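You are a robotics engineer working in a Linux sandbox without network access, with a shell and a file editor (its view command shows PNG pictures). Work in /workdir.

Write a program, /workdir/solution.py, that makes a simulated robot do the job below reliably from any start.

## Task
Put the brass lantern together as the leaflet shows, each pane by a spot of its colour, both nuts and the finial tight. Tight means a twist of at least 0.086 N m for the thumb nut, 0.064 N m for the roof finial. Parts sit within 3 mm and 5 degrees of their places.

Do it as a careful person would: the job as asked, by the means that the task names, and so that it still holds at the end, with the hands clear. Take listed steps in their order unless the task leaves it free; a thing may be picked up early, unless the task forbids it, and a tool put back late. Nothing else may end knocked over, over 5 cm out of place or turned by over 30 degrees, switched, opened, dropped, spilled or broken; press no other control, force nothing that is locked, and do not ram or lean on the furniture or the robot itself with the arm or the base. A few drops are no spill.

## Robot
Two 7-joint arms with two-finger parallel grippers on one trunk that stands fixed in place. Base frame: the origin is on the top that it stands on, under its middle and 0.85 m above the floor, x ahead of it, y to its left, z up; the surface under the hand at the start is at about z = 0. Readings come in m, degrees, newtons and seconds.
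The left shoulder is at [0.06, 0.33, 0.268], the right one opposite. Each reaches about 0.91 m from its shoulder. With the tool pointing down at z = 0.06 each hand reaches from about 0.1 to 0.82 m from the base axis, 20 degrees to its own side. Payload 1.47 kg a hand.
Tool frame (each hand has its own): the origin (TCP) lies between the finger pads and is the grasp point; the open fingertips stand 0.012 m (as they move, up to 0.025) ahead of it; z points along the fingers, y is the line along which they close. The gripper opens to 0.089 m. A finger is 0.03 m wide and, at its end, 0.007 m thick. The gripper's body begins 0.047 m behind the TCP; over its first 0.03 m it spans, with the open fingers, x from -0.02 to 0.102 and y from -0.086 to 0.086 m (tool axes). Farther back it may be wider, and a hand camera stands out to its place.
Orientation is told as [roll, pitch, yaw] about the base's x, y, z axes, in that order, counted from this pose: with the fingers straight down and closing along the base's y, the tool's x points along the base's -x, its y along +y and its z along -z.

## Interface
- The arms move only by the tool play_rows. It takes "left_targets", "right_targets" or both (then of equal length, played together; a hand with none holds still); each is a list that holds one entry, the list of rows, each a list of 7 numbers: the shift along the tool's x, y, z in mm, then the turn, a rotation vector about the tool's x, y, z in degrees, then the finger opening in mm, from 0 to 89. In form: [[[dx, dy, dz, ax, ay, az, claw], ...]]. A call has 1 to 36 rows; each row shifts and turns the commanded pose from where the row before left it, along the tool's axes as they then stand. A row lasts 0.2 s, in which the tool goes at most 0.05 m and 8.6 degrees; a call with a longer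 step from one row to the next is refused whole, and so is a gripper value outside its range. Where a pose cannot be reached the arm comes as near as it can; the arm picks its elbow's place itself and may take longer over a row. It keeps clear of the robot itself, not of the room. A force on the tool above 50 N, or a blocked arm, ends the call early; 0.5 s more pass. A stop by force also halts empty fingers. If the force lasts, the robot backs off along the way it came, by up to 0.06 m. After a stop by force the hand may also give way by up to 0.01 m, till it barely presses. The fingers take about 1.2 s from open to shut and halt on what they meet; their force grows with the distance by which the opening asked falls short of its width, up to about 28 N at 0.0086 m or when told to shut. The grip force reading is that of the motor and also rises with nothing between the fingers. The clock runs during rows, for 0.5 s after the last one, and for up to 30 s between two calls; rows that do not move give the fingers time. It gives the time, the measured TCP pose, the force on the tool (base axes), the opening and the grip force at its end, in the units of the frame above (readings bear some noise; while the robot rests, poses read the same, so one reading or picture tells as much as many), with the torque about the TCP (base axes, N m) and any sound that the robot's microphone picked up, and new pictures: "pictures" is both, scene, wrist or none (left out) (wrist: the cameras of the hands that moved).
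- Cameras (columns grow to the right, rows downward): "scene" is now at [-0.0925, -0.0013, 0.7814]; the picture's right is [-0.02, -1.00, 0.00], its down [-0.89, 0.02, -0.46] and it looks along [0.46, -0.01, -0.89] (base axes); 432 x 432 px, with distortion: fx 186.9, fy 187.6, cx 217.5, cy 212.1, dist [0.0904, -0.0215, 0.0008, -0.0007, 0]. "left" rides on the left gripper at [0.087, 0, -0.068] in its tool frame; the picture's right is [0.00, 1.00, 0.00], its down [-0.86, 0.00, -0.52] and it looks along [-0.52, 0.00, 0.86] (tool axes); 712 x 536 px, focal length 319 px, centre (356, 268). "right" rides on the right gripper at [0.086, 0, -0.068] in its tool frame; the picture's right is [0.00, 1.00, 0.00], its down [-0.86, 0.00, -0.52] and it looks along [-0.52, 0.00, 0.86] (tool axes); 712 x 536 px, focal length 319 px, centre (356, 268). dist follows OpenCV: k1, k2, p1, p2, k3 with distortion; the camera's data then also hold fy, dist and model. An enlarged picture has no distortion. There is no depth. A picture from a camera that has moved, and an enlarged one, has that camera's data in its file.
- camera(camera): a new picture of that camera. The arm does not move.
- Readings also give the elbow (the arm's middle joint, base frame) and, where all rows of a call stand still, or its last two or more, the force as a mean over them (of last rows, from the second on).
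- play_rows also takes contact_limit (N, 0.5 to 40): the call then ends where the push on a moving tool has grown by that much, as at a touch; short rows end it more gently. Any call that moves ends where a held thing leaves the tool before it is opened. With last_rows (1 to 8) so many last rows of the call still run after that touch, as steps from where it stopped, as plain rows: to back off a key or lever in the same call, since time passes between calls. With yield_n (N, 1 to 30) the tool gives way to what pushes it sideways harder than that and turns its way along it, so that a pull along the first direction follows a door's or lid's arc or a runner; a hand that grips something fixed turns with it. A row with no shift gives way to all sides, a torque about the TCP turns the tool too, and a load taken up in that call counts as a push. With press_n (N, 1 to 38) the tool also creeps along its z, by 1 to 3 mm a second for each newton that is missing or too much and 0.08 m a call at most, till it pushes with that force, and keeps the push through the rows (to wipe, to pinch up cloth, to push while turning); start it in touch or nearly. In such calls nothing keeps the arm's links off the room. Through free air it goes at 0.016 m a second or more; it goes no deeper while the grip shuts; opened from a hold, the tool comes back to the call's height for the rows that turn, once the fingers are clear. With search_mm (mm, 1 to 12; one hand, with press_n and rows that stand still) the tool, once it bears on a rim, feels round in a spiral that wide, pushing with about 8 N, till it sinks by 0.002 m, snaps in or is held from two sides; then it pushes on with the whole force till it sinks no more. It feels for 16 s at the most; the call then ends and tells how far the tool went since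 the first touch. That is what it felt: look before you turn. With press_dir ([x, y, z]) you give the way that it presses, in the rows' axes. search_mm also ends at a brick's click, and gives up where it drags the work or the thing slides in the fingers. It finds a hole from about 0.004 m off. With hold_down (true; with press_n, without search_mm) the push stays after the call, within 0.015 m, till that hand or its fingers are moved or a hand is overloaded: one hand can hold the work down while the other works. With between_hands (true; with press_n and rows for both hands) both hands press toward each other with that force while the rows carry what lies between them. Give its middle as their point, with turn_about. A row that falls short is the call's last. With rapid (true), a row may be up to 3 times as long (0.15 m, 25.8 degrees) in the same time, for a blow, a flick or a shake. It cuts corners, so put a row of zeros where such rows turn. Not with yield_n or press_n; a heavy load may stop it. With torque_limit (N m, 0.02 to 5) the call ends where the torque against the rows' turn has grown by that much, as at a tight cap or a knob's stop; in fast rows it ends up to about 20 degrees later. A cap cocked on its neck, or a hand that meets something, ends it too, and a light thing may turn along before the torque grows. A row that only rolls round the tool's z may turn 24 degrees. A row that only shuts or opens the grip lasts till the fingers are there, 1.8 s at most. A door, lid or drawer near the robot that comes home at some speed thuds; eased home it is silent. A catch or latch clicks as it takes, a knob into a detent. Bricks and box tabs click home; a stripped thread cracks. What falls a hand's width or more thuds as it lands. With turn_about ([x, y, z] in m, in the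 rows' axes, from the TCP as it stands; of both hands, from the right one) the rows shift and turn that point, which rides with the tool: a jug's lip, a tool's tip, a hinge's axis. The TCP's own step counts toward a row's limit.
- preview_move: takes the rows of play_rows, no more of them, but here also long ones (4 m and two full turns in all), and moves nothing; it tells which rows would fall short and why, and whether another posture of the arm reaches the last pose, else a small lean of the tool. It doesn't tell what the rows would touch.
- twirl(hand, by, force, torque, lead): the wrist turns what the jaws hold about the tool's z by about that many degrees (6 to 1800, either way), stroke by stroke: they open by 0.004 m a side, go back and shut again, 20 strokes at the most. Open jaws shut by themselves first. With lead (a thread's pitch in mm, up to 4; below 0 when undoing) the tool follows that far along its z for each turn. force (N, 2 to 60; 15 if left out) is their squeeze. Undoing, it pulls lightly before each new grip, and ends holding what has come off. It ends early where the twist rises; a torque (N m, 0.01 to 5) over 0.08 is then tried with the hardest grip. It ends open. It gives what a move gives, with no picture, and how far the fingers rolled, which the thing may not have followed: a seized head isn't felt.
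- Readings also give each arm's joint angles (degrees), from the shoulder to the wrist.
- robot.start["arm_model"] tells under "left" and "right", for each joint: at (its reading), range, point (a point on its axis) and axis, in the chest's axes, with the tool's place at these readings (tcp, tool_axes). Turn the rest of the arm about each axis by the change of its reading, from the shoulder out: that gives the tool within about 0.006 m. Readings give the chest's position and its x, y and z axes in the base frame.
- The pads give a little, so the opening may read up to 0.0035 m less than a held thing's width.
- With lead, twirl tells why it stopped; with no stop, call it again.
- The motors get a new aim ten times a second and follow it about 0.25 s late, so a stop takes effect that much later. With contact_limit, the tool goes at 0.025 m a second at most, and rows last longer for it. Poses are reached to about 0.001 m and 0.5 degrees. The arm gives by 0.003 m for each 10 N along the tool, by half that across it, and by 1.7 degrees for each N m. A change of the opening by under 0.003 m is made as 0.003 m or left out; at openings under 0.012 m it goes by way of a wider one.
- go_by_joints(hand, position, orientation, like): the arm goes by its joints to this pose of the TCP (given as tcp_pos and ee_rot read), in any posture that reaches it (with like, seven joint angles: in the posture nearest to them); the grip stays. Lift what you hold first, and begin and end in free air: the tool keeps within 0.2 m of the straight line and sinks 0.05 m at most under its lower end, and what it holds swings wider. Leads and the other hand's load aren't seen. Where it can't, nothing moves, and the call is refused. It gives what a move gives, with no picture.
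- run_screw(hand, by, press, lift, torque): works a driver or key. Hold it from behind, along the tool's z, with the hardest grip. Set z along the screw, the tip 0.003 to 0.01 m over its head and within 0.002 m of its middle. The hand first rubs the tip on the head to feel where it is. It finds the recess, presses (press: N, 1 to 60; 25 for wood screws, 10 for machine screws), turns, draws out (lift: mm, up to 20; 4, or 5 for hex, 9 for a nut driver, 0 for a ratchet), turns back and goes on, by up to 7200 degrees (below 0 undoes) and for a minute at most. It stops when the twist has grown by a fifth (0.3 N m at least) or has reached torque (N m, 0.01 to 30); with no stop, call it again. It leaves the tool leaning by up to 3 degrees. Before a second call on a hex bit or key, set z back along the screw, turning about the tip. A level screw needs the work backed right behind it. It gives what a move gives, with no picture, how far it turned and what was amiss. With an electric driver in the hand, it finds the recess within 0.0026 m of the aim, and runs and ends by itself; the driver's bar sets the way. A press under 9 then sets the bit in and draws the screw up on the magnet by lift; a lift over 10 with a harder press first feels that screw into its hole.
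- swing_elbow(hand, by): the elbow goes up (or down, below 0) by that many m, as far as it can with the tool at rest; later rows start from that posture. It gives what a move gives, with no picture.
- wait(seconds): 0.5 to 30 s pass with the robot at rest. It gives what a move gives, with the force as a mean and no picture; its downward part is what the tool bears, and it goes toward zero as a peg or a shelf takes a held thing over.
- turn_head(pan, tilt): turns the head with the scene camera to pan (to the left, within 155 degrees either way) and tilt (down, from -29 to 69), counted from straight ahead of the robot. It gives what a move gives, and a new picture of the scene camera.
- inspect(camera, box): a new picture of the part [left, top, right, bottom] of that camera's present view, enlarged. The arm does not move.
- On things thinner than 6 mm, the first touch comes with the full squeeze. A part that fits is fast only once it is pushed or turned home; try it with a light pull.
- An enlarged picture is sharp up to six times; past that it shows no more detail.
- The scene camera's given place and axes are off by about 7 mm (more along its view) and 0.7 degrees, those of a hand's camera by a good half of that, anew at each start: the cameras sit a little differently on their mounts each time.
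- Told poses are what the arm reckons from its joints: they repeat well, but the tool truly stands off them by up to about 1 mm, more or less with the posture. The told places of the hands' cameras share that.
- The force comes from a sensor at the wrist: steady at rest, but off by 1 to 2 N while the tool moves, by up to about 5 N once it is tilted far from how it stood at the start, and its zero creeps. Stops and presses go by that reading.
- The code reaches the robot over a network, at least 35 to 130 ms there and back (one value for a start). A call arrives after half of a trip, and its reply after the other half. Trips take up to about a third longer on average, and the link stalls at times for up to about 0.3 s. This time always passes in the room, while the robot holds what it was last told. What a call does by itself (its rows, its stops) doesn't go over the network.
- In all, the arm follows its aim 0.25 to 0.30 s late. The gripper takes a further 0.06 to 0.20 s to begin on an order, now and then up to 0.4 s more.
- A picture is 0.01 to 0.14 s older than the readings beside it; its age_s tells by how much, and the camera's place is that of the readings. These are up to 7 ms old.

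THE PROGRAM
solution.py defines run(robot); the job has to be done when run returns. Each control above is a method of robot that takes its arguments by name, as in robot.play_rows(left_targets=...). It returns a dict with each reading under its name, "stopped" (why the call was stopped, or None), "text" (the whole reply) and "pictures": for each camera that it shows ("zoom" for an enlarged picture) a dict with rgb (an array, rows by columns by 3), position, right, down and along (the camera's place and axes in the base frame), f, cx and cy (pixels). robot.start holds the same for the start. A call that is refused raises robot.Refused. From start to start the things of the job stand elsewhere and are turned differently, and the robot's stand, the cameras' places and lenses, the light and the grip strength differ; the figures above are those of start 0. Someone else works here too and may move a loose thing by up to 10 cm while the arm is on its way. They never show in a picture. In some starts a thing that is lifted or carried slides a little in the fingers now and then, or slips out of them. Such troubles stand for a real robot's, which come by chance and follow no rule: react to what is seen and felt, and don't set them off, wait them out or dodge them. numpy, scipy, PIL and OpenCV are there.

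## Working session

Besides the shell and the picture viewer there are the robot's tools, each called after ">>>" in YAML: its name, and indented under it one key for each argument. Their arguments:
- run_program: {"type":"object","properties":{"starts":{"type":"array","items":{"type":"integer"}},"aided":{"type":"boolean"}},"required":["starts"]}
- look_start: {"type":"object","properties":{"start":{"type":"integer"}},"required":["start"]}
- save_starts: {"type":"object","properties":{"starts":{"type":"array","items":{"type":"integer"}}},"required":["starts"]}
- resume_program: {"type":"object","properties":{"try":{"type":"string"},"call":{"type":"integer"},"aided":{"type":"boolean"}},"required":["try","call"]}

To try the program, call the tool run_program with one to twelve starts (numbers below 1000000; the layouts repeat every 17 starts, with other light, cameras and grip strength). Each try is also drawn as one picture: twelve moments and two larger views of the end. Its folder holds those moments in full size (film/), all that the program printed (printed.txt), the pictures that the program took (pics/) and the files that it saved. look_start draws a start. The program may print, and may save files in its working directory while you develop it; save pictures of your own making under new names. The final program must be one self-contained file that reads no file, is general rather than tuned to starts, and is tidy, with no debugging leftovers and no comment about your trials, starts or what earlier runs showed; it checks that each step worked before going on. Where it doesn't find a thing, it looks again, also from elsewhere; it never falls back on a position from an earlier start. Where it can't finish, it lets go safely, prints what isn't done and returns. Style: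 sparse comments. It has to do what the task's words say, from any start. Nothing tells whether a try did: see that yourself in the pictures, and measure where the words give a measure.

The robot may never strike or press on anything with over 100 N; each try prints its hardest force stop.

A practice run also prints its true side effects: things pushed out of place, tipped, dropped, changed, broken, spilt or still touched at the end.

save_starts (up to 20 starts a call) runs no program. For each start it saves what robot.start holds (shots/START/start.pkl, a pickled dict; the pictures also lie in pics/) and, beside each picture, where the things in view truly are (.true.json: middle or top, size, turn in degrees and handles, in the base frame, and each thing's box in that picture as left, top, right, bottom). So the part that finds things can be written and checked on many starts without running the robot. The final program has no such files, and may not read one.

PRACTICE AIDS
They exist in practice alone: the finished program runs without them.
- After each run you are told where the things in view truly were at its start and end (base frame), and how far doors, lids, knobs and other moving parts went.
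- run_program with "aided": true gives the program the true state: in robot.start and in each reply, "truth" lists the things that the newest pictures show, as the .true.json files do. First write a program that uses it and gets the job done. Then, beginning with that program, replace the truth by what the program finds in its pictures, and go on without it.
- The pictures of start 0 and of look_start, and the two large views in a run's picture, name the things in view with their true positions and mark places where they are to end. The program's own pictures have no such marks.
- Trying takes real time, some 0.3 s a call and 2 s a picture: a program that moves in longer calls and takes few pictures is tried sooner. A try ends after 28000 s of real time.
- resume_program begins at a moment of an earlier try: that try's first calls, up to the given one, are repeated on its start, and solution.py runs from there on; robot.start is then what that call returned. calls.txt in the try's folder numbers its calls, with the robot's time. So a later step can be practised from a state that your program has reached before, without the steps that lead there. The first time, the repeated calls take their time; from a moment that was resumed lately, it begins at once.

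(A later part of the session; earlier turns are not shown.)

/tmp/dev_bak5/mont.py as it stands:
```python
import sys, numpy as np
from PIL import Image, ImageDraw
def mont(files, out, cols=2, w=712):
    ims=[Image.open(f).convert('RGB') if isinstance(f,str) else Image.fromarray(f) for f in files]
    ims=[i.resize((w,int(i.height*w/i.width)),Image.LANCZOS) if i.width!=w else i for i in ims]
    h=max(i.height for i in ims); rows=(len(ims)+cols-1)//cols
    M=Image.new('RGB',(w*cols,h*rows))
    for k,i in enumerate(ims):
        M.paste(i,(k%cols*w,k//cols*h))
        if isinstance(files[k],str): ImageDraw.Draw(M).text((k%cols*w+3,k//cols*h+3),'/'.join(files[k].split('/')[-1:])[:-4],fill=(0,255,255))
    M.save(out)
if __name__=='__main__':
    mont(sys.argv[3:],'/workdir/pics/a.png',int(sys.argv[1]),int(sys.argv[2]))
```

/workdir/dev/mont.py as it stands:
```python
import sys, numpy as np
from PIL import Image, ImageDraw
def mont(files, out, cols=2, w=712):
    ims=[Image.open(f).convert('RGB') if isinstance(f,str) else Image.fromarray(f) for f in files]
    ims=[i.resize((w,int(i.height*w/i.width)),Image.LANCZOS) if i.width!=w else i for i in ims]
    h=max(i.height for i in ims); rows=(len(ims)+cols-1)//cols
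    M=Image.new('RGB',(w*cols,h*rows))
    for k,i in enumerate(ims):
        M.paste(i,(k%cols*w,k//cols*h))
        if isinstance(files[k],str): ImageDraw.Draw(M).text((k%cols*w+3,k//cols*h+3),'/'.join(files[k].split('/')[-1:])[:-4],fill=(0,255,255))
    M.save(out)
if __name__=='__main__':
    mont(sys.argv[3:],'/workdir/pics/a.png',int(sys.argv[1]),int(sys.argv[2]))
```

>>> run_program:
  starts: [1,3,4,5,6,9]

```text
start 1: the program ran to its end; ended at 1590 s after 829 calls; force stops 0; side effects: none; picture: runs/030_start1/film.png
truly, at the start (base frame, m): lantern base middle [0.34, -0.098, 0.075], turned -15.0 degrees; candle cup middle [0.204, 0.039, 0.024], turned -91.0 degrees; short candle middle [0.26, 0.321, 0.025], turned 74.0 degrees; lantern column middle [0.203, 0.245, 0.05], turned -91.0 degrees; lantern column middle [0.202, 0.2, 0.05], turned -91.0 degrees; lantern column middle [0.201, 0.155, 0.05], turned -91.0 degrees; lantern column middle [0.253, 0.244, 0.05], turned -91.0 degrees; lantern column middle [0.252, 0.199, 0.05], turned -91.0 degrees; lantern column middle [0.251, 0.154, 0.05], turned -91.0 degrees; slotted crown middle [0.325, 0.087, 0.024], turned -91.0 degrees; red pane middle [0.184, -0.295, 0.059], turned -91.0 degrees; green pane middle [0.226, -0.221, 0.059], turned -91.0 degrees; blue pane middle [0.264, -0.297, 0.059], turned -91.0 degrees; red pane middle [0.266, -0.222, 0.059], turned -91.0 degrees; green pane middle [0.224, -0.296, 0.059], turned -91.0 degrees; blue pane middle [0.186, -0.22, 0.059], turned -91.0 degrees
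truly, at the end (base frame, m): lantern base middle [0.282, -0.092, 0.075], turned -14.0 degrees; candle cup middle [0.281, -0.092, 0.04], turned 116.0 degrees; short candle middle [0.28, -0.093, 0.057], turned -47.0 degrees; lantern column middle [0.218, -0.075, 0.066], turned 1.0 degrees; lantern column middle [0.346, -0.108, 0.066], turned 146.0 degrees; lantern column middle [0.3, -0.155, 0.066], turned -98.0 degrees; lantern column middle [0.236, -0.14, 0.066], turned -52.0 degrees; lantern column middle [0.328, -0.043, 0.066], turned -4.0 degrees; lantern column middle [0.264, -0.028, 0.066], turned -95.0 degrees; slotted crown middle [0.281, -0.091, 0.107], turned -134.0 degrees; red pane middle [0.227, -0.29, 0.028], turned -89.0 degrees; green pane middle [0.241, -0.051, 0.075], turned 46.0 degrees; blue pane middle [0.227, -0.107, 0.075], turned -74.0 degrees; red pane middle [0.295, -0.036, 0.075], turned -14.0 degrees; green pane middle [0.323, -0.13, 0.075], turned 46.0 degrees; blue pane middle [0.337, -0.074, 0.075], turned -73.0 degrees
t nut [0.2961 -0.2842 0.0229] d [0.0005 -0.0005 0.0006] tilt 87.22 0.7388 0.9531 #66
671/1280 sight nut [0.2958 -0.2834 0.0220] d [-0.0003 0.0008 -0.0010] tilt 87.12 0.7453 0.9144 #67
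671/1280 plan move nut right 15 [-0.1071 0.1807 -0.9777] [0.2153 0.0485 0.0155] [-0.2620 -0.2198 0.9397] 
675/1296 sight nut [0.2956 -0.2836 0.0221] d [-0.0002 -0.0002 0.0001] tilt 87.13 0.7104 0.6289 #68
678/1302 grip nut 0.0208 [-0.9 0.1 -0.9 0.0 0.0 0.0] 
685/1317 hold nut [-1.5 0.1 -1.2 -0.3 1.6 -0.6] 0.6735 0.0208 #69
687/1321 lowered [-1.3 0.4 0.3] -1.261 [-0.1 -0.3 1.4] 
S689 694/1332 sight red pane [0.2244 -0.2907 0.0186] d [-0.0034 -0.0004 -0.0027] tilt 95.56 0.7312 0.9478 #70
696/1336 sight red pane [0.2259 -0.2902 0.0225] d [0.0015 0.0005 0.0039] tilt 99.3 0.6005 0.9032 #71
699/1341 sight nut [0.3874 -0.2400 0.0224] d [-0.0002 -0.0006 -0.0013] tilt 87.57 0.8126 0.943 #72
701/1348 sight nut [0.3871 -0.2399 0.0227] d [-0.0003 0.0001 0.0003] tilt 87.18 0.7822 0.8159 #73
701/1348 plan move nut right 10 [0.0081 -0.1247 -0.9922] [0.2172 0.1684 0.0159] [-0.2870 0.2408 0.9272] 
705/1361 sight nut [0.3874 -0.2400 0.0226] d [0.0003 -0.0000 -0.0001] tilt 87.15 0.7632 0.9143 #74
708/1367 grip nut 0.0204 [-0.3 -0.0 -0.5 -0.2 0.2 -0.1] 
716/1381 hold nut [-0.9 0.9 -0.5 0.2 -0.4 0.2] 0.5988 0.0204 #75
718/1385 lowered [-0.2081 0.5141 -0.1619] -0.08979 [-0.2 -0.2 1.1] 
S720 725/1395 sight red pane [0.2278 -0.2901 0.0218] d [0.0019 0.0002 -0.0007] tilt 98.63 0.7253 0.949 #76
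727/1400 sight red pane [0.2278 -0.2903 0.0213] d [-0.0000 -0.0002 -0.0005] tilt 97.81 0.6017 0.9062 #77
setback: there is no way to take the red pane
755/1450 search [] 
S755 757/1455 sight red pane [0.2262 -0.2906 0.0213] d [-0.0016 -0.0003 -0.0001] tilt 97.27 0.6587 0.9178 #78
759/1459 sight red pane [0.2266 -0.2904 0.0218] d [0.0004 0.0002 0.0005] tilt 96.74 0.6083 0.9254 #79
setback: there is no way to take the red pane
787/1507 search [] 
S787 791/1518 sight red pane [0.2270 -0.2868 0.0183] d [0.0005 0.0036 -0.0035] tilt 90.57 0.7877 0.9433 #80
793/1522 sight red pane [0.2269 -0.2895 0.0262] d [-0.0001 -0.0028 0.0078] tilt 89.65 0.597 0.933 #81
setback: there is no way to take the red pane
820/1571 search [] 
S820 823/1576 sight red pane [0.2271 -0.2869 0.0197] d [0.0002 0.0026 -0.0064] tilt 92.13 0.7903 0.9462 #82
825/1580 sight red pane [0.2262 -0.2888 0.0241] d [-0.0008 -0.0019 0.0044] tilt 89.45 0.6064 0.9249 #83
setback: there is no way to take the red pane
not done: red pane, roof, nut, nut, finial

start 3: the program ran to its end; ended at 1413 s after 759 calls; force stops 0; side effects: none; picture: runs/030_start3/film.png
truly, at the start (base frame, m): lantern base middle [0.292, 0.065, 0.075], turned -90.0 degrees; candle cup middle [0.16, 0.195, 0.019], turned -152.0 degrees; short candle middle [0.217, 0.468, 0.011], turned 180.0 degrees; lantern column middle [0.207, 0.395, 0.05], turned -90.0 degrees; lantern column middle [0.207, 0.35, 0.05], turned -90.0 degrees; lantern column middle [0.207, 0.305, 0.05], turned -90.0 degrees; lantern column middle [0.257, 0.395, 0.05], turned -90.0 degrees; lantern column middle [0.257, 0.35, 0.05], turned -90.0 degrees; lantern column middle [0.257, 0.305, 0.05], turned -90.0 degrees; slotted crown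 middle [0.332, 0.24, 0.024], turned -90.0 degrees; red pane middle [0.198, -0.145, 0.059], turned -90.0 degrees; green pane middle [0.238, -0.07, 0.059], turned -90.0 degrees; blue pane middle [0.278, -0.145, 0.059], turned -90.0 degrees; red pane middle [0.278, -0.07, 0.059], turned -90.0 degrees; green pane middle [0.238, -0.145, 0.059], turned -90.0 degrees; blue pane middle [0.198, -0.07, 0.059], turned -90.0 degrees
truly, at the end (base frame, m): lantern base middle [0.292, 0.065, 0.075], turned -90.0 degrees; short candle middle [0.292, 0.064, 0.057], turned 3.0 degrees; lantern column middle [0.234, 0.098, 0.066], turned 154.0 degrees; lantern column middle [0.349, 0.032, 0.066], turned 105.0 degrees; lantern column middle [0.292, 0.131, 0.066], turned -126.0 degrees; lantern column middle [0.234, 0.032, 0.066], turned 179.0 degrees; lantern column middle [0.349, 0.098, 0.066], turned 67.0 degrees; lantern column middle [0.292, -0.001, 0.066], turned -107.0 degrees; slotted crown middle [0.293, 0.065, 0.107], turned -30.0 degrees; red pane middle [0.236, 0.066, 0.075], turned 90.0 degrees; green pane middle [0.264, 0.017, 0.075], turned -30.0 degrees; blue pane middle [0.264, 0.113, 0.075], turned -150.0 degrees; red pane middle [0.324, -0.076, 0.022], turned -95.0 degrees; green pane middle [0.167, -0.082, 0.02], turned -85.0 degrees; blue pane middle [0.322, 0.015, 0.075], turned -150.0 degrees; lantern roof middle [0.417, -0.253, 0.046], turned -66.0 degrees
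ks 3 [0.9 0.3 2.7] 
588/1102 hold blue pane [-0.6 0.2 0.0 -0.2 -1.4 -0.0] 0.5895 0.0045 #61
590/1103 lantern crown [0.2930 0.0646 0.1037] d [-0.7 0.5 0.0 0.0 0.1 0.1] 0.6672 #62
592/1112 lowered [-0.2012 -0.0844 -0.2987] 0.2933 [-0.3000 0.3000 0.9000] 
S594 594/1115 plan seat green pane left 89.91 -29.91 tilt 0.0001146 
600/1122 marks 2 [0.4489 0.7027] 
600/1122 sight green pane [0.2375 -0.1454 0.0586] d [-0.0011 -0.0004 0.0001] tilt 0.09021 0.6368 0.7509 #63
603/1127 grip green pane 0.0045 [-0.2 -0.2 0.2 -0.0 0.1 -0.0] 
setback: the place is out of reach
605/1130   stop play_rows stopped in row 5 (left hand): the held thing left the tool; the commanded pose is now the measured one 
setback: the part slipped out of the fingers
627/1165 search [('green pane', ([0.168, -0.083, 0.017], 68, 96))] 
S627 629/1173 sight green pane [0.1675 -0.0821 0.0199] d [-0.0003 0.0004 0.0031] tilt 67.54 0.7266 0.9419 #64
631/1178 sight green pane [0.1675 -0.0823 0.0199] d [-0.0000 -0.0002 -0.0001] tilt 67.53 0.7833 0.9622 #65
setback: there is no way to take the green pane
660/1227 search [] 
S660 660/1227 plan seat red pane left -90.26 90.09 tilt 0.0001146 
673/1253 marks 2 [-0.6920 -0.5863] 
673/1253 sight red pane [0.1960 -0.1475 0.0585] d [-0.0025 -0.0023 0.0000] tilt 3.382 0.5826 0.7688 #66
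676/1258 grip red pane 0.0045 [0.1 -0.2 0.7 -0.0 -0.0 -0.3] 
682/1268 marks 3 [0.2 -0.4 -1.6] 
682/1268 hold red pane [-0.0 -0.4 0.2 0.7 -1.0 0.7] 0.6219 0.0045 #67
684/1270 lantern crown [0.2930 0.0643 0.1035] d [-0.3 -0.1 -0.1 0.0 0.0 -0.1] 0.6875 #68
686/1279 lowered [-0.4547 0.7156 -0.1002] 0.1009 [-0.2000 0.5000 0.7000] 
S688 691/1286 sight red pane [0.3231 -0.0756 0.0222] d [-0.0004 0.0006 0.0006] tilt 80.43 0.7241 0.9156 #69
693/1292 sight red pane [0.3237 -0.0762 0.0216] d [0.0007 -0.0006 -0.0006] tilt 80.75 0.7851 0.9364 #70
setback: there is no way to take the red pane
715/1334 search [] 
S715 717/1338 sight green pane [0.1678 -0.0818 0.0193] d [0.0003 0.0005 -0.0006] tilt 67.65 0.7065 0.9421 #71
719/1342 sight green pane [0.1677 -0.0819 0.0191] d [-0.0001 -0.0001 -0.0002] tilt 67.65 0.7806 0.9608 #72
setback: there is no way to take the green pane
748/1390 search [] 
S748 752/1396 sight red pane [0.3223 -0.0759 0.0214] d [-0.0014 0.0003 -0.0002] tilt 81.14 0.819 0.9144 #73
754/1402 sight red pane [0.3232 -0.0757 0.0209] d [0.0009 0.0002 -0.0006] tilt 81.23 0.8288 0.9354 #74
setback: there is no way to take the red pane
not done: green pane, red pane, roof, nut, nut, finial

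start 4: the program ran to its end; ended at 1909 s after 744 calls; force stops 0; side effects: none; picture: runs/030_start4/film.png
truly, at the start (base frame, m): lantern base middle [0.292, 0.015, 0.075], turned -90.0 degrees; candle cup middle [0.159, 0.267, 0.018], turned -148.0 degrees; short candle middle [0.216, 0.211, 0.037], turned 39.0 degrees; lantern column middle [0.207, 0.345, 0.05], turned -90.0 degrees; lantern column middle [0.207, 0.3, 0.05], turned -90.0 degrees; lantern column middle [0.207, 0.255, 0.05], turned -90.0 degrees; lantern column middle [0.257, 0.345, 0.05], turned -90.0 degrees; lantern column middle [0.257, 0.3, 0.05], turned -90.0 degrees; lantern column middle [0.257, 0.255, 0.05], turned -90.0 degrees; slotted crown middle [0.332, 0.19, 0.024], turned -90.0 degrees; red pane middle [0.198, -0.195, 0.059], turned -90.0 degrees; green pane middle [0.238, -0.12, 0.059], turned -90.0 degrees; blue pane middle [0.278, -0.195, 0.059], turned -90.0 degrees; red pane middle [0.278, -0.12, 0.059], turned -90.0 degrees; green pane middle [0.238, -0.195, 0.059], turned -90.0 degrees; blue pane middle [0.198, -0.12, 0.059], turned -90.0 degrees
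truly, at the end (base frame, m): lantern base middle [0.292, 0.016, 0.075], turned -90.0 degrees; slotted crown middle [0.293, 0.016, 0.107], turned -90.0 degrees; red pane middle [0.236, 0.017, 0.075], turned -90.0 degrees; lantern roof middle [0.293, 0.016, 0.148], turned -90.0 degrees; thumb nut middle [0.292, 0.082, 0.138], turned -175.0 degrees; thumb nut middle [0.293, -0.05, 0.138], turned -99.0 degrees; roof finial middle [0.293, 0.016, 0.198], turned -128.0 degrees
78] 0.575 #81
674/1477 lowered [0.0 0.4 -5.4] 5.412 [0.2000 -0.6000 0.3000] 
675/1480   stop play_rows stopped in row 5 (right hand): it sank and bears again, or is held from two sides; the commanded pose is now the measured one 
675/1480 feel -2.288 [-0.0009 -0.0008 -0.0054] 
678/1534 twirl [0.2917 0.0808 0.1596] 0.0316 {'stopped': None, 't': 1534.5, 'fingers rolled': 900.0, 'strokes': 6} 
679/1594 twirl [0.2920 0.0804 0.1561] 0.0313 {'stopped': None, 't': 1594.3, 'fingers rolled': 900.0, 'strokes': 6} 
680/1638 twirl [0.2918 0.0810 0.1547] 0.0308 {'stopped': 'the twist at the wrist rose to the torque asked for', 't': 1637.8, 'fingers rolled': 373.0, 'strokes': 5} 
683/1640 tight [-0.0047 -0.0434 0.0281] 0.6101 #82
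S683 688/1646 sight finial [0.1462 -0.3997 0.0142] d [-0.0011 0.0003 -0.0002] tilt 90.45 0.7096 0.8677 #83
690/1648 sight finial [0.1465 -0.3994 0.0142] d [0.0003 0.0003 -0.0000] tilt 90.27 0.7009 0.8633 #84
690/1648 plan move finial right 35 [-0.5759 0.0406 -0.8165] [0.3330 -0.2905 0.0120] [0.0 0.0 1.0] 
695/1666 sight finial [0.1465 -0.3995 0.0143] d [0.0001 -0.0000 0.0001] tilt 89.97 0.6697 0.8967 #85
698/1672 grip finial 0.0284 [-1.1 -0.5 0.2 -0.2 0.1 -0.1] 
706/1689 hold finial [-0.6 -0.2 -1.0 0.2 0.2 0.1] 0.4745 0.0284 #86
708/1693 lowered [-0.6758 -0.6264 -0.0095] -0.5491 [0.2000 0.4000 0.8000] 
S710 710/1696 plan seat finial right 45 -14.71 tilt 0.0001146 
716/1709 sight finial [0.3334 -0.2905 0.0343] d [0.0004 0.0000 -0.0000] tilt 0.3879 0.6676 0.9267 #87
719/1714 grip finial 0.0289 [0.2 0.4 1.1 -0.0 -0.2 0.1] 
725/1725 hold finial [-0.6 0.1 -0.2 0.2 0.1 -0.1] 0.4901 0.0289 #88
727/1726 lantern roof [0.2931 0.0156 0.1113] d [0.7 0.6 -0.3 -0.1 0.1 0.2] 0.5505 #89
728/1726 stud [-0.0103 0.0914 0.0067] 0.7796 #90
730/1730 lowered [-1.0 0.3 -1.8] 1.79 [0.2000 -0.6000 0.1000] 
731/1740   stop play_rows stopped in row 5 (right hand): it sank and bears again, or is held from two sides; the commanded pose is now the measured one 
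731/1740 feel -3.009 [0.0002 0.0008 -0.0001] 
734/1796 twirl [0.2933 0.0161 0.2141] 0.0424 {'stopped': None, 't': 1796.4, 'fingers rolled': 900.0, 'strokes': 6} 
735/1860 twirl [0.2936 0.0160 0.2120] 0.0424 {'stopped': None, 't': 1860.5, 'fingers rolled': 900.0, 'strokes': 7} 
736/1898 twirl [0.2925 0.0159 0.2109] 0.0424 {'stopped': 'the twist at the wrist rose to the torque asked for', 't': 1898.2, 'fingers rolled': 354.0, 'strokes': 5} 
739/1901 tight [0.2331 -0.1466 -0.5772] 0.5128 #91
S739 the lantern is together

start 5: the program ran to its end; ended at 1919 s after 798 calls; force stops 0; side effects: none; picture: runs/030_start5/film.png
truly, at the start (base frame, m): lantern base middle [0.292, 0.015, 0.075], turned -90.0 degrees; candle cup middle [0.212, 0.14, 0.024], turned -90.0 degrees; short candle middle [0.291, 0.314, 0.037], turned -169.0 degrees; lantern column middle [0.207, 0.345, 0.05], turned -90.0 degrees; lantern column middle [0.207, 0.3, 0.05], turned -90.0 degrees; lantern column middle [0.207, 0.255, 0.05], turned -90.0 degrees; lantern column middle [0.257, 0.345, 0.05], turned -90.0 degrees; lantern column middle [0.257, 0.3, 0.05], turned -90.0 degrees; lantern column middle [0.257, 0.255, 0.05], turned -90.0 degrees; slotted crown middle [0.332, 0.19, 0.024], turned -90.0 degrees; red pane middle [0.198, -0.195, 0.059], turned -90.0 degrees; green pane middle [0.238, -0.12, 0.059], turned -90.0 degrees; blue pane middle [0.278, -0.195, 0.059], turned -90.0 degrees; red pane middle [0.278, -0.12, 0.059], turned -90.0 degrees; green pane middle [0.238, -0.195, 0.059], turned -90.0 degrees; blue pane middle [0.198, -0.12, 0.059], turned -90.0 degrees
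truly, at the end (base frame, m): lantern base middle [0.292, 0.015, 0.075], turned -90.0 degrees; lantern column middle [0.235, 0.048, 0.065], turned -139.0 degrees; lantern column middle [0.235, -0.018, 0.065], turned -141.0 degrees; slotted crown middle [0.293, 0.015, 0.107], turned -90.0 degrees; red pane middle [0.236, 0.017, 0.075], turned -90.0 degrees; green pane middle [0.237, -0.134, 0.034], turned -98.0 degrees; lantern roof middle [0.293, 0.016, 0.148], turned -90.0 degrees; thumb nut middle [0.292, -0.051, 0.138], turned -146.0 degrees; thumb nut middle [0.292, 0.081, 0.138], turned 82.0 degrees; roof finial middle [0.293, 0.016, 0.198], turned -60.0 degrees
 seat nut right -80 104.6 tilt 0.0001146 
719/1466 sight nut [0.2239 0.1492 0.0251] d [0.0024 -0.0003 0.0001] tilt 0.4721 0.7566 0.9447 #87
722/1471 grip nut 0.0209 [-0.2 -0.4 -0.2 -0.2 -0.0 0.2] 
727/1481 hold nut [0.9 0.2 0.1 0.1 -0.1 -0.2] 0.6367 0.0209 #88
729/1482 lantern roof [0.2932 0.0154 0.1111] d [-0.4 -0.2 -0.3 -0.1 0.0 0.4] 0.6098 #89
730/1482 stud [-0.9 -1.3 0.0] 0.7035 #90
732/1486 lowered [-0.4472 -0.0208 -0.3014] 0.3007 [-0.1 -0.3 1.1] 
735/1548 twirl [0.2924 0.0811 0.1600] 0.0319 {'stopped': None, 't': 1547.8, 'fingers rolled': 900.0, 'strokes': 6} 
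736/1608 twirl [0.2921 0.0810 0.1564] 0.0316 {'stopped': None, 't': 1607.9, 'fingers rolled': 900.0, 'strokes': 6} 
737/1652 twirl [0.2924 0.0815 0.1552] 0.0319 {'stopped': 'the twist at the wrist rose to the torque asked for', 't': 1651.8, 'fingers rolled': 383.0, 'strokes': 5} 
740/1654 tight [-0.3698 -0.0266 0.9471] 0.6792 #91
S740 744/1659 sight finial [0.2000 -0.2606 0.0263] d [-0.0006 -0.0006 -0.0005] tilt 90.47 0.6725 0.9199 #92
746/1662 sight finial [0.2001 -0.2605 0.0261] d [0.0001 0.0001 -0.0001] tilt 90.35 0.6948 0.9253 #93
746/1662 plan move finial right 35 [-0.2921 0.5275 -0.7977] [0.3615 -0.2005 0.0120] [0.0000 0.0000 1.0000] 
751/1680 sight finial [0.2006 -0.2604 0.0262] d [0.0005 0.0000 0.0001] tilt 89.95 0.6635 0.8956 #94
754/1686 grip finial 0.0287 [1.5 0.3 0.7 -0.1 0.0 0.2] 
762/1701 hold finial [-2.1 0.2 -1.5 -0.1 0.1 -0.2] 0.5589 0.0287 #95
764/1705 lowered [-0.3771 -0.5312 0.3234] -0.4925 [-0.1000 0.3000 0.6000] 
S766 766/1708 plan seat finial right -35 105.1 tilt 0.0001146 
772/1724 sight finial [0.3617 -0.2005 0.0343] d [0.0002 -0.0000 -0.0001] tilt 0.4706 0.6926 0.9087 #96
775/1729 grip finial 0.0287 [0.3 0.4 -1.3 -0.2 0.2 0.0] 
780/1738 hold finial [-0.4 0.2 1.6 0.2 -0.1 -0.0] 0.4757 0.0287 #97
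782/1740 lantern roof [0.2931 0.0157 0.1113] d [0.3 0.1 0.3 0.0 0.1 -0.1] 0.5805 #98
783/1740 stud [-0.0020 -0.3533 0.0055] 0.5439 #99
785/1743 lowered [-0.0434 -0.1669 0.3551] -0.3558 [0.8000 0.4000 0.3000] 
788/1807 twirl [0.2938 0.0157 0.2157] 0.0423 {'stopped': None, 't': 1807.1, 'fingers rolled': 900.0, 'strokes': 6} 
789/1869 twirl [0.2936 0.0161 0.2140] 0.0423 {'stopped': None, 't': 1869.3, 'fingers rolled': 900.0, 'strokes': 6} 
790/1906 twirl [0.2933 0.0157 0.2134] 0.0423 {'stopped': 'the twist at the wrist rose to the torque asked for', 't': 1905.5, 'fingers rolled': 340.0, 'strokes': 4} 
793/1908 tight [-0.1870 0.2360 -0.0788] 0.5466 #100
S793 the lantern is together

start 6: the program ran to its end; ended at 1842 s after 720 calls; force stops 0; side effects: none; picture: runs/030_start6/film.png
truly, at the start (base frame, m): lantern base middle [0.292, 0.015, 0.075], turned -90.0 degrees; candle cup middle [0.404, -0.05, 0.024], turned -50.0 degrees; short candle middle [0.203, 0.422, 0.011], turned 0.0 degrees; lantern column middle [0.207, 0.345, 0.05], turned -90.0 degrees; lantern column middle [0.207, 0.3, 0.05], turned -90.0 degrees; lantern column middle [0.207, 0.255, 0.05], turned -90.0 degrees; lantern column middle [0.257, 0.345, 0.05], turned -90.0 degrees; lantern column middle [0.257, 0.3, 0.05], turned -90.0 degrees; lantern column middle [0.257, 0.255, 0.05], turned -90.0 degrees; slotted crown middle [0.332, 0.19, 0.024], turned -90.0 degrees; red pane middle [0.198, -0.195, 0.059], turned -90.0 degrees; green pane middle [0.238, -0.12, 0.059], turned -90.0 degrees; blue pane middle [0.278, -0.195, 0.059], turned -90.0 degrees; red pane middle [0.278, -0.12, 0.059], turned -90.0 degrees; green pane middle [0.238, -0.195, 0.059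], turned -90.0 degrees; blue pane middle [0.198, -0.12, 0.059], turned -90.0 degrees
truly, at the end (base frame, m): lantern base middle [0.292, 0.015, 0.075], turned -90.0 degrees; candle cup middle [0.292, 0.016, 0.04], turned -141.0 degrees; lantern column middle [0.35, 0.048, 0.065], turned 69.0 degrees; lantern column middle [0.235, 0.048, 0.065], turned 30.0 degrees; lantern column middle [0.235, -0.019, 0.065], turned 36.0 degrees; slotted crown middle [0.293, 0.015, 0.107], turned -90.0 degrees; green pane middle [0.264, -0.033, 0.075], turned -30.0 degrees; blue pane middle [0.265, 0.065, 0.075], turned 30.0 degrees; red pane middle [0.236, 0.016, 0.075], turned -90.0 degrees; green pane middle [0.322, 0.066, 0.075], turned -30.0 degrees; lantern roof middle [0.293, 0.016, 0.148], turned -90.0 degrees; thumb nut middle [0.292, 0.081, 0.138], turned 92.0 degrees; thumb nut middle [0.292, -0.051, 0.138], turned 127.0 degrees; roof finial middle [0.293, 0.016, 0.198], turned 16.0 degrees
 0.1571] 0.0308 {'stopped': None, 't': 1455.0, 'fingers rolled': 900.0, 'strokes': 6} 
624/1498 twirl [0.2924 0.0813 0.1559] 0.0308 {'stopped': 'the twist at the wrist rose to the torque asked for', 't': 1498.5, 'fingers rolled': 372.0, 'strokes': 5} 
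627/1501 tight [0.0096 0.0639 -0.5249] 0.7432 #78
S627 632/1507 sight finial [0.1380 -0.2345 0.0144] d [-0.0009 -0.0000 -0.0003] tilt 89.63 0.7434 0.9008 #79
634/1509 sight finial [0.1379 -0.2345 0.0142] d [-0.0000 0.0000 -0.0001] tilt 89.88 0.7539 0.829 #80
634/1509 plan move finial right None [-0.4601 -0.0935 -0.8829] [0.2036 0.1353 0.0264] [0.8660 0.5000 0.0000] 
638/1530 sight finial [0.1380 -0.2345 0.0142] d [0.0000 -0.0000 0.0000] tilt 89.65 0.7302 0.8956 #81
641/1535 grip finial 0.0288 [0.9 -0.3 -0.1 0.0 -0.2 -0.1] 
647/1551 hold finial [-1.6 0.3 -0.2 -0.2 0.6 -0.4] 0.6927 0.0288 #82
649/1554 lowered [0.5653 -0.4111 0.0481] -0.1981 [0.2000 0.6000 0.9000] 
S651 654/1561 sight finial [0.2244 0.1471 0.0263] d [0.0014 0.0006 -0.0002] tilt 89.75 0.7503 0.9326 #83
656/1566 sight finial [0.2242 0.1470 0.0259] d [-0.0003 -0.0001 -0.0004] tilt 89.9 0.7712 0.9208 #84
656/1566 plan move finial left 35 [-0.4967 -0.2841 -0.8201] [0.2230 0.1465 0.0120] [0.0 0.0 1.0] 
668/1596 sight finial [0.2241 0.1471 0.0265] d [-0.0001 0.0001 0.0006] tilt 89.68 0.732 0.93 #85
671/1602 grip finial 0.0288 [0.4 0.5 -0.3 0.0 0.1 0.2] 
677/1620 hold finial [0.2 0.0 0.5 -0.2 -0.3 -0.3] 0.5276 0.0288 #86
679/1624 lowered [0.1167 -0.5196 0.5351] -0.2057 [0.4000 -0.4000 0.9000] 
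S681 681/1627 plan seat finial right -15 -89.94 tilt 0.0001146 
694/1657 sight finial [0.2236 0.1455 0.0344] d [0.0006 -0.0010 0.0000] tilt 0.4856 0.7118 0.9653 #87
697/1662 grip finial 0.0288 [-0.3 -0.2 0.5 -0.2 -0.0 0.1] 
702/1668 hold finial [-0.2 0.1 -0.1 0.2 0.3 -0.2] 0.5721 0.0288 #88
704/1670 lantern roof [0.2931 0.0156 0.1115] d [0.3 0.0 -0.3 0.1 0.1 -0.1] 0.6576 #89
705/1670 stud [-0.0291 0.1552 0.0052] 0.7047 #90
707/1674 lowered [-0.7220 0.1266 0.8026] -0.7992 [-0.2000 0.4000 0.6000] 
710/1730 twirl [0.2928 0.0155 0.2149] 0.0423 {'stopped': None, 't': 1729.5, 'fingers rolled': 900.0, 'strokes': 6} 
711/1792 twirl [0.2932 0.0155 0.2119] 0.0423 {'stopped': None, 't': 1792.1, 'fingers rolled': 900.0, 'strokes': 6} 
712/1829 twirl [0.2932 0.0157 0.2108] 0.0423 {'stopped': 'the twist at the wrist rose to the torque asked for', 't': 1829.1, 'fingers rolled': 365.0, 'strokes': 4} 
715/1832 tight [0.0807 -0.0915 -0.5645] 0.6187 #91
S715 the lantern is together

start 9: the program ran to its end; ended at 1886 s after 746 calls; force stops 0; side effects: none; picture: runs/030_start9/film.png
truly, at the start (base frame, m): lantern base middle [0.224, 0.023, 0.075], turned -176.0 degrees; candle cup middle [0.443, -0.136, 0.016], turned 96.0 degrees; short candle middle [0.212, 0.2, 0.037], turned -90.0 degrees; lantern column middle [0.207, 0.345, 0.05], turned -90.0 degrees; lantern column middle [0.207, 0.3, 0.05], turned -90.0 degrees; lantern column middle [0.207, 0.255, 0.05], turned -90.0 degrees; lantern column middle [0.257, 0.345, 0.05], turned -90.0 degrees; lantern column middle [0.257, 0.3, 0.05], turned -90.0 degrees; lantern column middle [0.257, 0.255, 0.05], turned -90.0 degrees; slotted crown middle [0.332, 0.19, 0.024], turned -90.0 degrees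; red pane middle [0.198, -0.195, 0.059], turned -90.0 degrees; green pane middle [0.238, -0.12, 0.059], turned -90.0 degrees; blue pane middle [0.278, -0.195, 0.059], turned -90.0 degrees; red pane middle [0.278, -0.12, 0.059], turned -90.0 degrees; green pane middle [0.238, -0.195, 0.059], turned -90.0 degrees; blue pane middle [0.198, -0.12, 0.059], turned -90.0 degrees
truly, at the end (base frame, m): lantern base middle [0.295, 0.01, 0.075], turned -176.0 degrees; candle cup middle [0.294, 0.01, 0.04], turned -170.0 degrees; lantern column middle [0.229, 0.006, 0.065], turned -109.0 degrees; slotted crown middle [0.296, 0.01, 0.107], turned -116.0 degrees; green pane middle [0.243, 0.034, 0.075], turned -116.0 degrees; blue pane middle [0.247, -0.022, 0.075], turned -56.0 degrees; lantern roof middle [0.296, 0.009, 0.148], turned -177.0 degrees; thumb nut middle [0.229, 0.006, 0.138], turned -169.0 degrees; roof finial middle [0.296, 0.009, 0.198], turned -153.0 degrees
2 0.0001] tilt 0.3191 0.7359 0.9587 #83
670/1450 grip nut 0.0209 [-0.5 -0.2 0.3 -0.1 -0.1 -0.2] 
675/1458 hold nut [0.3 -0.0 -0.3 0.0 -0.0 -0.1] 0.5972 0.0209 #84
677/1459 lantern roof [0.2955 0.0096 0.1116] d [-0.0 0.4 0.2 0.0 -0.1 0.2] 0.5304 #85
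678/1459 stud [-1.8 0.9 -0.0] 0.7355 #86
680/1462 lowered [-0.8618 0.1547 0.5575] -0.5547 [-0.1 0.0 1.0] 
683/1516 twirl [0.3609 0.0146 0.1600] 0.0321 {'stopped': None, 't': 1516.3, 'stops so far': 1, 'fingers rolled': 900.0, 'strokes': 6} 
684/1578 twirl [0.3607 0.0145 0.1568] 0.0316 {'stopped': None, 't': 1577.6, 'stops so far': 1, 'fingers rolled': 900.0, 'strokes': 7} 
685/1615 twirl [0.3597 0.0148 0.1553] 0.0321 {'stopped': 'the twist at the wrist rose to the torque asked for', 't': 1614.9, 'stops so far': 1, 'fingers rolled': 398.0, 'strokes': 5} 
688/1617 tight [0.2835 -0.2116 -0.9931] 0.5245 #87
S688 692/1622 sight finial [0.2128 -0.3485 0.0245] d [-0.0005 -0.0004 -0.0004] tilt 90.12 0.7211 0.9002 #88
694/1627 sight finial [0.2141 -0.3483 0.0265] d [0.0013 0.0002 0.0020] tilt 90.01 0.7196 0.9168 #89
694/1627 plan move finial right 35 [-0.5655 -0.0971 -0.8191] [0.3245 -0.2920 0.0120] [0.0 0.0 1.0] 
699/1649 sight finial [0.2142 -0.3483 0.0265] d [0.0000 -0.0000 -0.0000] tilt 89.79 0.6889 0.9061 #90
702/1654 grip finial 0.0288 [-0.1 0.1 -0.2 0.2 0.3 -0.2] 
709/1671 hold finial [-0.5 0.2 -0.9 0.3 -0.3 0.2] 0.4955 0.0288 #91
711/1674 lowered [-0.3392 0.0503 0.2030] -0.3942 [0.1000 0.4000 0.8000] 
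S713 713/1677 plan seat finial right 45 138.3 tilt 0.0001146 
719/1690 sight finial [0.3247 -0.2931 0.0344] d [0.0002 -0.0011 0.0001] tilt 0.5161 0.666 0.9506 #92
722/1696 grip finial 0.0288 [-0.3 0.0 1.4 0.2 0.0 0.1] 
728/1702 hold finial [-0.5 0.2 -0.8 -0.1 0.1 -0.2] 0.4546 0.0288 #93
730/1703 lantern roof [0.2959 0.0091 0.1116] d [0.3 -0.5 -0.0 -0.0 0.0 0.0] 0.5336 #94
731/1703 stud [0.1371 -0.0214 0.0031] 0.5036 #95
733/1707 lowered [-0.5289 -0.0052 0.7438] -0.7436 [0.1000 -0.3000 0.6000] 
736/1772 twirl [0.2956 0.0092 0.2159] 0.0424 {'stopped': None, 't': 1771.9, 'stops so far': 1, 'fingers rolled': 900.0, 'strokes': 6} 
737/1836 twirl [0.2960 0.0088 0.2137] 0.0424 {'stopped': None, 't': 1835.6, 'stops so far': 1, 'fingers rolled': 900.0, 'strokes': 6} 
738/1874 twirl [0.2953 0.0090 0.2132] 0.0424 {'stopped': 'the twist at the wrist rose to the torque asked for', 't': 1873.5, 'stops so far': 1, 'fingers rolled': 365.0, 'strokes': 5} 
741/1876 tight [0.1303 0.4246 -0.0102] 0.519 #96
S741 the lantern is together
```

```bash
cd /workdir; for s in 1 3 5; do echo == $s; grep -v marks runs/030_start$s/printed.txt | grep -B4 -A2 -E 'slipped|into ' | cut -c1-170 | head -40; done; for s in 4 6 9; do echo == $s; grep -B2 -A1 setback runs/030_start$s/printed.txt | cut -c1-170; done
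```

```text
== 1
S184 184/348 plan seat column right 103.3 -118.7 tilt 10 
190/360 sight column [0.2525 0.2433 0.0496] d [-0.0008 0.0007 0.0003] tilt 0.2534 0.8892 0.8318 #19
193/366 grip column 0.0144 [-0.4 -0.1 0.4 0.0 0.2 -0.1] 
195/368   stop play_rows stopped in row 5 (right hand): the held thing left the tool; the commanded pose is now the measured one 
setback: the part slipped out of the fingers
226/421 search [('column', ([0.27, 0.198, 0.02], 89, -100))] 
S226 230/430 sight column [0.2691 0.2004 0.0201] d [-0.0007 0.0027 -0.0002] tilt 91.26 0.7467 0.8371 #20
--
S348 348/671 plan seat red pane left 89.15 -13.63 tilt 0.0001146 
362/694 sight red pane [0.2654 -0.2235 0.0585] d [-0.0013 -0.0023 -0.0000] tilt 0.02072 0.6428 0.6375 #36
365/700 grip red pane 0.0044 [-0.1 -0.3 -0.2 -0.1 -0.1 0.2] 
366/701   stop play_rows stopped in row 3 (left hand): the held thing left the tool; the commanded pose is now the measured one 
setback: the part slipped out of the fingers
389/739 search [('red pane', ([0.264, -0.221, 0.058], 1, 89))] 
S389 389/739 plan seat red pane left -90.71 -13.63 tilt 0.0001146 
== 3
S334 334/647 plan seat red pane right 89.17 -90.06 tilt 0.0001146 
339/656 sight red pane [0.2772 -0.0704 0.0584] d [-0.0016 -0.0004 0.0000] tilt 0.929 0.7015 0.6295 #38
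342/662 grip red pane 0.0045 [0.2 -0.5 -0.8 -0.2 -0.2 0.2] 
344/664   stop play_rows stopped in row 4 (right hand): the held thing left the tool; the commanded pose is now the measured one 
setback: the part slipped out of the fingers
372/710 search [('red pane', ([0.324, -0.077, 0.022], 81, -94))] 
S372 376/720 sight red pane [0.3224 -0.0758 0.0215] d [-0.0013 0.0012 -0.0009] tilt 81.14 0.8152 0.9207 #39
--
S507 507/974 plan seat blue pane right -89.93 -150 tilt 0.0001146 
512/980 sight blue pane [0.1975 -0.0690 0.0585] d [-0.0010 0.0013 0.0000] tilt 0.4267 0.5932 0.6647 #56
515/986 grip blue pane 0.0045 [-0.1 0.2 0.0 0.2 0.2 -0.3] 
516/987   stop play_rows stopped in row 3 (right hand): the held thing left the tool; the commanded pose is now the measured one 
setback: the part slipped out of the fingers
546/1033 search [('blue pane', ([0.196, -0.073, 0.059], 2, 90))] 
S546 546/1033 plan seat blue pane left 89.99 29.97 tilt 0.0001146 
--
600/1122 sight green pane [0.2375 -0.1454 0.0586] d [-0.0011 -0.0004 0.0001] tilt 0.09021 0.6368 0.7509 #63
603/1127 grip green pane 0.0045 [-0.2 -0.2 0.2 -0.0 0.1 -0.0] 
setback: the place is out of reach
605/1130   stop play_rows stopped in row 5 (left hand): the held thing left the tool; the commanded pose is now the measured one 
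setback: the part slipped out of the fingers
627/1165 search [('green pane', ([0.168, -0.083, 0.017], 68, 96))] 
S627 629/1173 sight green pane [0.1675 -0.0821 0.0199] d [-0.0003 0.0004 0.0031] tilt 67.54 0.7266 0.9419 #64
== 5
432/728 lowered [2.6 0.7 -10.4] 10.74 [-0.2 -0.1 1.1] 
458/765 search [('green pane', None)] 
469/785 lantern crown [0.2914 0.0154 0.1037] d [-0.3 -0.5 0.0 0.0 -0.0 0.0] 0.7149 #54
471/790 lantern crown [0.2919 0.0158 0.1035] d [0.6 0.1 -0.2 -0.0 0.0 0.0] 0.6627 #55
471/790 into green pane [0.4316] #56
S471 471/790 plan seat red pane left -88.37 89.65 tilt 10 
475/796 sight red pane [0.1961 -0.1932 0.0586] d [-0.0010 0.0007 0.0001] tilt 0.3225 0.6374 0.3313 #57
== 4
== 6
== 9
163/344 lowered [0.3284 0.5366 0.2019] 0.1435 [-0.3 -0.3 1.3] 
165/347   stop play_rows stopped in row 4 (left hand): the arm was blocked (hand on something outside); the commanded pose is now the measured one 
setback: stopped in row 4 (left hand): the arm was blocked (hand on something outside); the commanded pose is now the measured one
188/383 search [] 
```

```bash
cd /workdir; grep -v marks runs/030_start5/printed.txt | grep -B14 'into green' | cut -c1-170; echo; grep -v marks runs/030_start1/printed.txt | awk '/^S389/,/^S5[3-9]/' | grep -A3 -B3 -E 'setback|stop' | cut -c1-170 | head -50; echo; grep -B5 -A3 blocked runs/030_start9/printed.txt | cut -c1-170
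```

```text
404/690 lantern crown [0.2913 0.0161 0.1036] d [-0.0 -0.1 -0.0 -0.0 0.0 -0.0] 0.6194 #48
406/693 lowered [25.2 1.2 -73.8] 78.03 [0.1000 -0.6000 0.6000] 
411/698 hold green pane [-7.2 0.3 0.9 0.4 -2.2 1.7] 0.5195 0.0043 #49
413/700 lantern crown [0.2916 0.0162 0.1034] d [0.3 -0.0 -0.1 -0.0 0.0 -0.0] 0.6224 #50
415/703 lowered [24.9 1.2 -74.4] 78.47 [0.1000 0.2000 0.7000] 
420/709 hold green pane [-7.5 0.3 1.1 0.6 -1.9 1.7] 0.5239 0.0043 #51
422/710 lantern crown [0.2914 0.0159 0.1037] d [-0.3 -0.1 0.2 -0.0 0.0 0.0] 0.6325 #52
424/714 lowered [24.6 1.4 -74.2] 78.19 [0.0000 0.3000 0.8000] 
setback: the green pane does not go in
430/725 hold green pane [-7.1 1.3 1.9 0.9 -1.6 0.5] 0.5244 0.0043 #53
432/728 lowered [2.6 0.7 -10.4] 10.74 [-0.2 -0.1 1.1] 
458/765 search [('green pane', None)] 
469/785 lantern crown [0.2914 0.0154 0.1037] d [-0.3 -0.5 0.0 0.0 -0.0 0.0] 0.7149 #54
471/790 lantern crown [0.2919 0.0158 0.1035] d [0.6 0.1 -0.2 -0.0 0.0 0.0] 0.6627 #55
471/790 into green pane [0.4316] #56

S523 523/984 plan seat red pane right 89.51 -14 tilt 25 
529/994 sight red pane [0.1838 -0.2919 0.0587] d [-0.0028 0.0030 0.0002] tilt 3.25 0.7086 0.4593 #52
532/1000 grip red pane 0.0044 [0.2 0.5 -0.1 0.0 -0.1 0.2] 
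setback: it found no way there; nothing moved
538/1009 hold red pane [-0.1 -0.1 3.6 0.9 1.7 0.6] 0.5584 0.0044 #53
540/1012 lowered [3.9 0.3 -10.7] 11.41 [0.2000 -0.3000 0.6000] 
572/1063 search [('red pane', ([0.231, -0.292, 0.02], 89, -89))] 

141/290 plan move cup left 30 [-0.5669 -0.1181 -0.8153] [0.2145 0.1280 0.0135] [-0.0853 -0.0181 0.9962] 
153/321 sight cup [0.2152 0.1289 0.0283] d [0.0000 0.0002 -0.0004] tilt 93.12 0.7051 0.8024 #14
156/327 grip cup 0.0328 [-0.6 0.4 -2.2 -0.3 -0.1 0.1] 
161/341 hold cup [0.3 0.7 1.0 -1.6 -1.4 -1.2] 0.8055 0.0323 #15
163/344 lowered [0.3284 0.5366 0.2019] 0.1435 [-0.3 -0.3 1.3] 
165/347   stop play_rows stopped in row 4 (left hand): the arm was blocked (hand on something outside); the commanded pose is now the measured one 
setback: stopped in row 4 (left hand): the arm was blocked (hand on something outside); the commanded pose is now the measured one
188/383 search [] 
S188 188/383 plan seat cup right -33 -56.55 tilt 0.0001146 
194/395 sight cup [0.2113 0.1272 0.0242] d [-0.0032 -0.0008 0.0002] tilt 0.8559 0.7926 0.9738 #16
```

```bash
cd /workdir; grep -B32 'does not go in' runs/030_start5/printed.txt | head -22 | cut -c1-170; cd dev; python mont.py 4 440 ../runs/030_start5/o04{5,6,7,9}.jpg ../runs/030_start5/o05{0,3,6}.jpg ../runs/030_start1/o053.jpg
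```

```text
355/626 marks 3 [0.5 -0.5 1.0] 
355/626 hold blue pane [1.1 0.6 -0.7 0.0 -1.1 0.9] 0.5902 0.0043 #38
357/628 lantern crown [0.2907 0.0168 0.1033] d [-1.1 0.8 -0.4 0.0 0.0 -0.1] 0.6379 #39
359/637 lowered [-1.2 -0.6 -1.9] 1.914 [-0.2000 -0.4000 0.8000] 
S361 361/639 plan seat green pane left 90.83 149.8 tilt 16 
366/645 marks 0 [] 
366/645 sight green pane [0.2372 -0.1996 0.0584] d [-0.0005 -0.0060 -0.0001] tilt 1.783 0.6033 0.2862 #40
369/651 grip green pane 0.0043 [0.4 -0.6 -0.2 -0.1 -0.1 -0.0] 
375/659 marks 2 [3.7 5.4] 
375/659 hold green pane [-5.7 0.8 -1.7 0.4 2.4 0.2] 0.499 0.0043 #41
377/661 lantern crown [0.2911 0.0161 0.1037] d [0.1 -0.8 0.3 -0.1 -0.0 -0.2] 0.653 #42
379/664 lowered [19.7 0.9 -79.5] 81.87 [-0.5 0.0 1.2] 
384/669 marks 2 [0.2998 0.1841] 
384/669 hold green pane [-5.7 0.4 -2.0 0.4 2.3 1.4] 0.4821 0.0043 #43
386/670 lantern crown [0.2911 0.0159 0.1035] d [-0.1 -0.2 -0.2 -0.0 -0.0 -0.0] 0.6588 #44
388/673 lowered [20.0 1.0 -79.8] 82.31 [0.2000 -0.4000 0.9000] 
393/678 marks 3 [0.0 -0.2 7.3] 
393/678 hold green pane [-7.4 0.1 1.2 0.5 -1.9 1.6] 0.5022 0.0043 #45
395/680 lantern crown [0.2913 0.0162 0.1036] d [0.3 0.2 0.1 -0.0 0.0 0.0] 0.6478 #46
397/683 lowered [25.0 1.1 -74.0] 78.08 [-0.4 -0.2 1.2] 
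402/688 marks 2 [-0.3188 -0.3790] 
402/688 hold green pane [-7.0 0.0 1.3 0.4 -2.0 1.9] 0.4767 0.0043 #47
```

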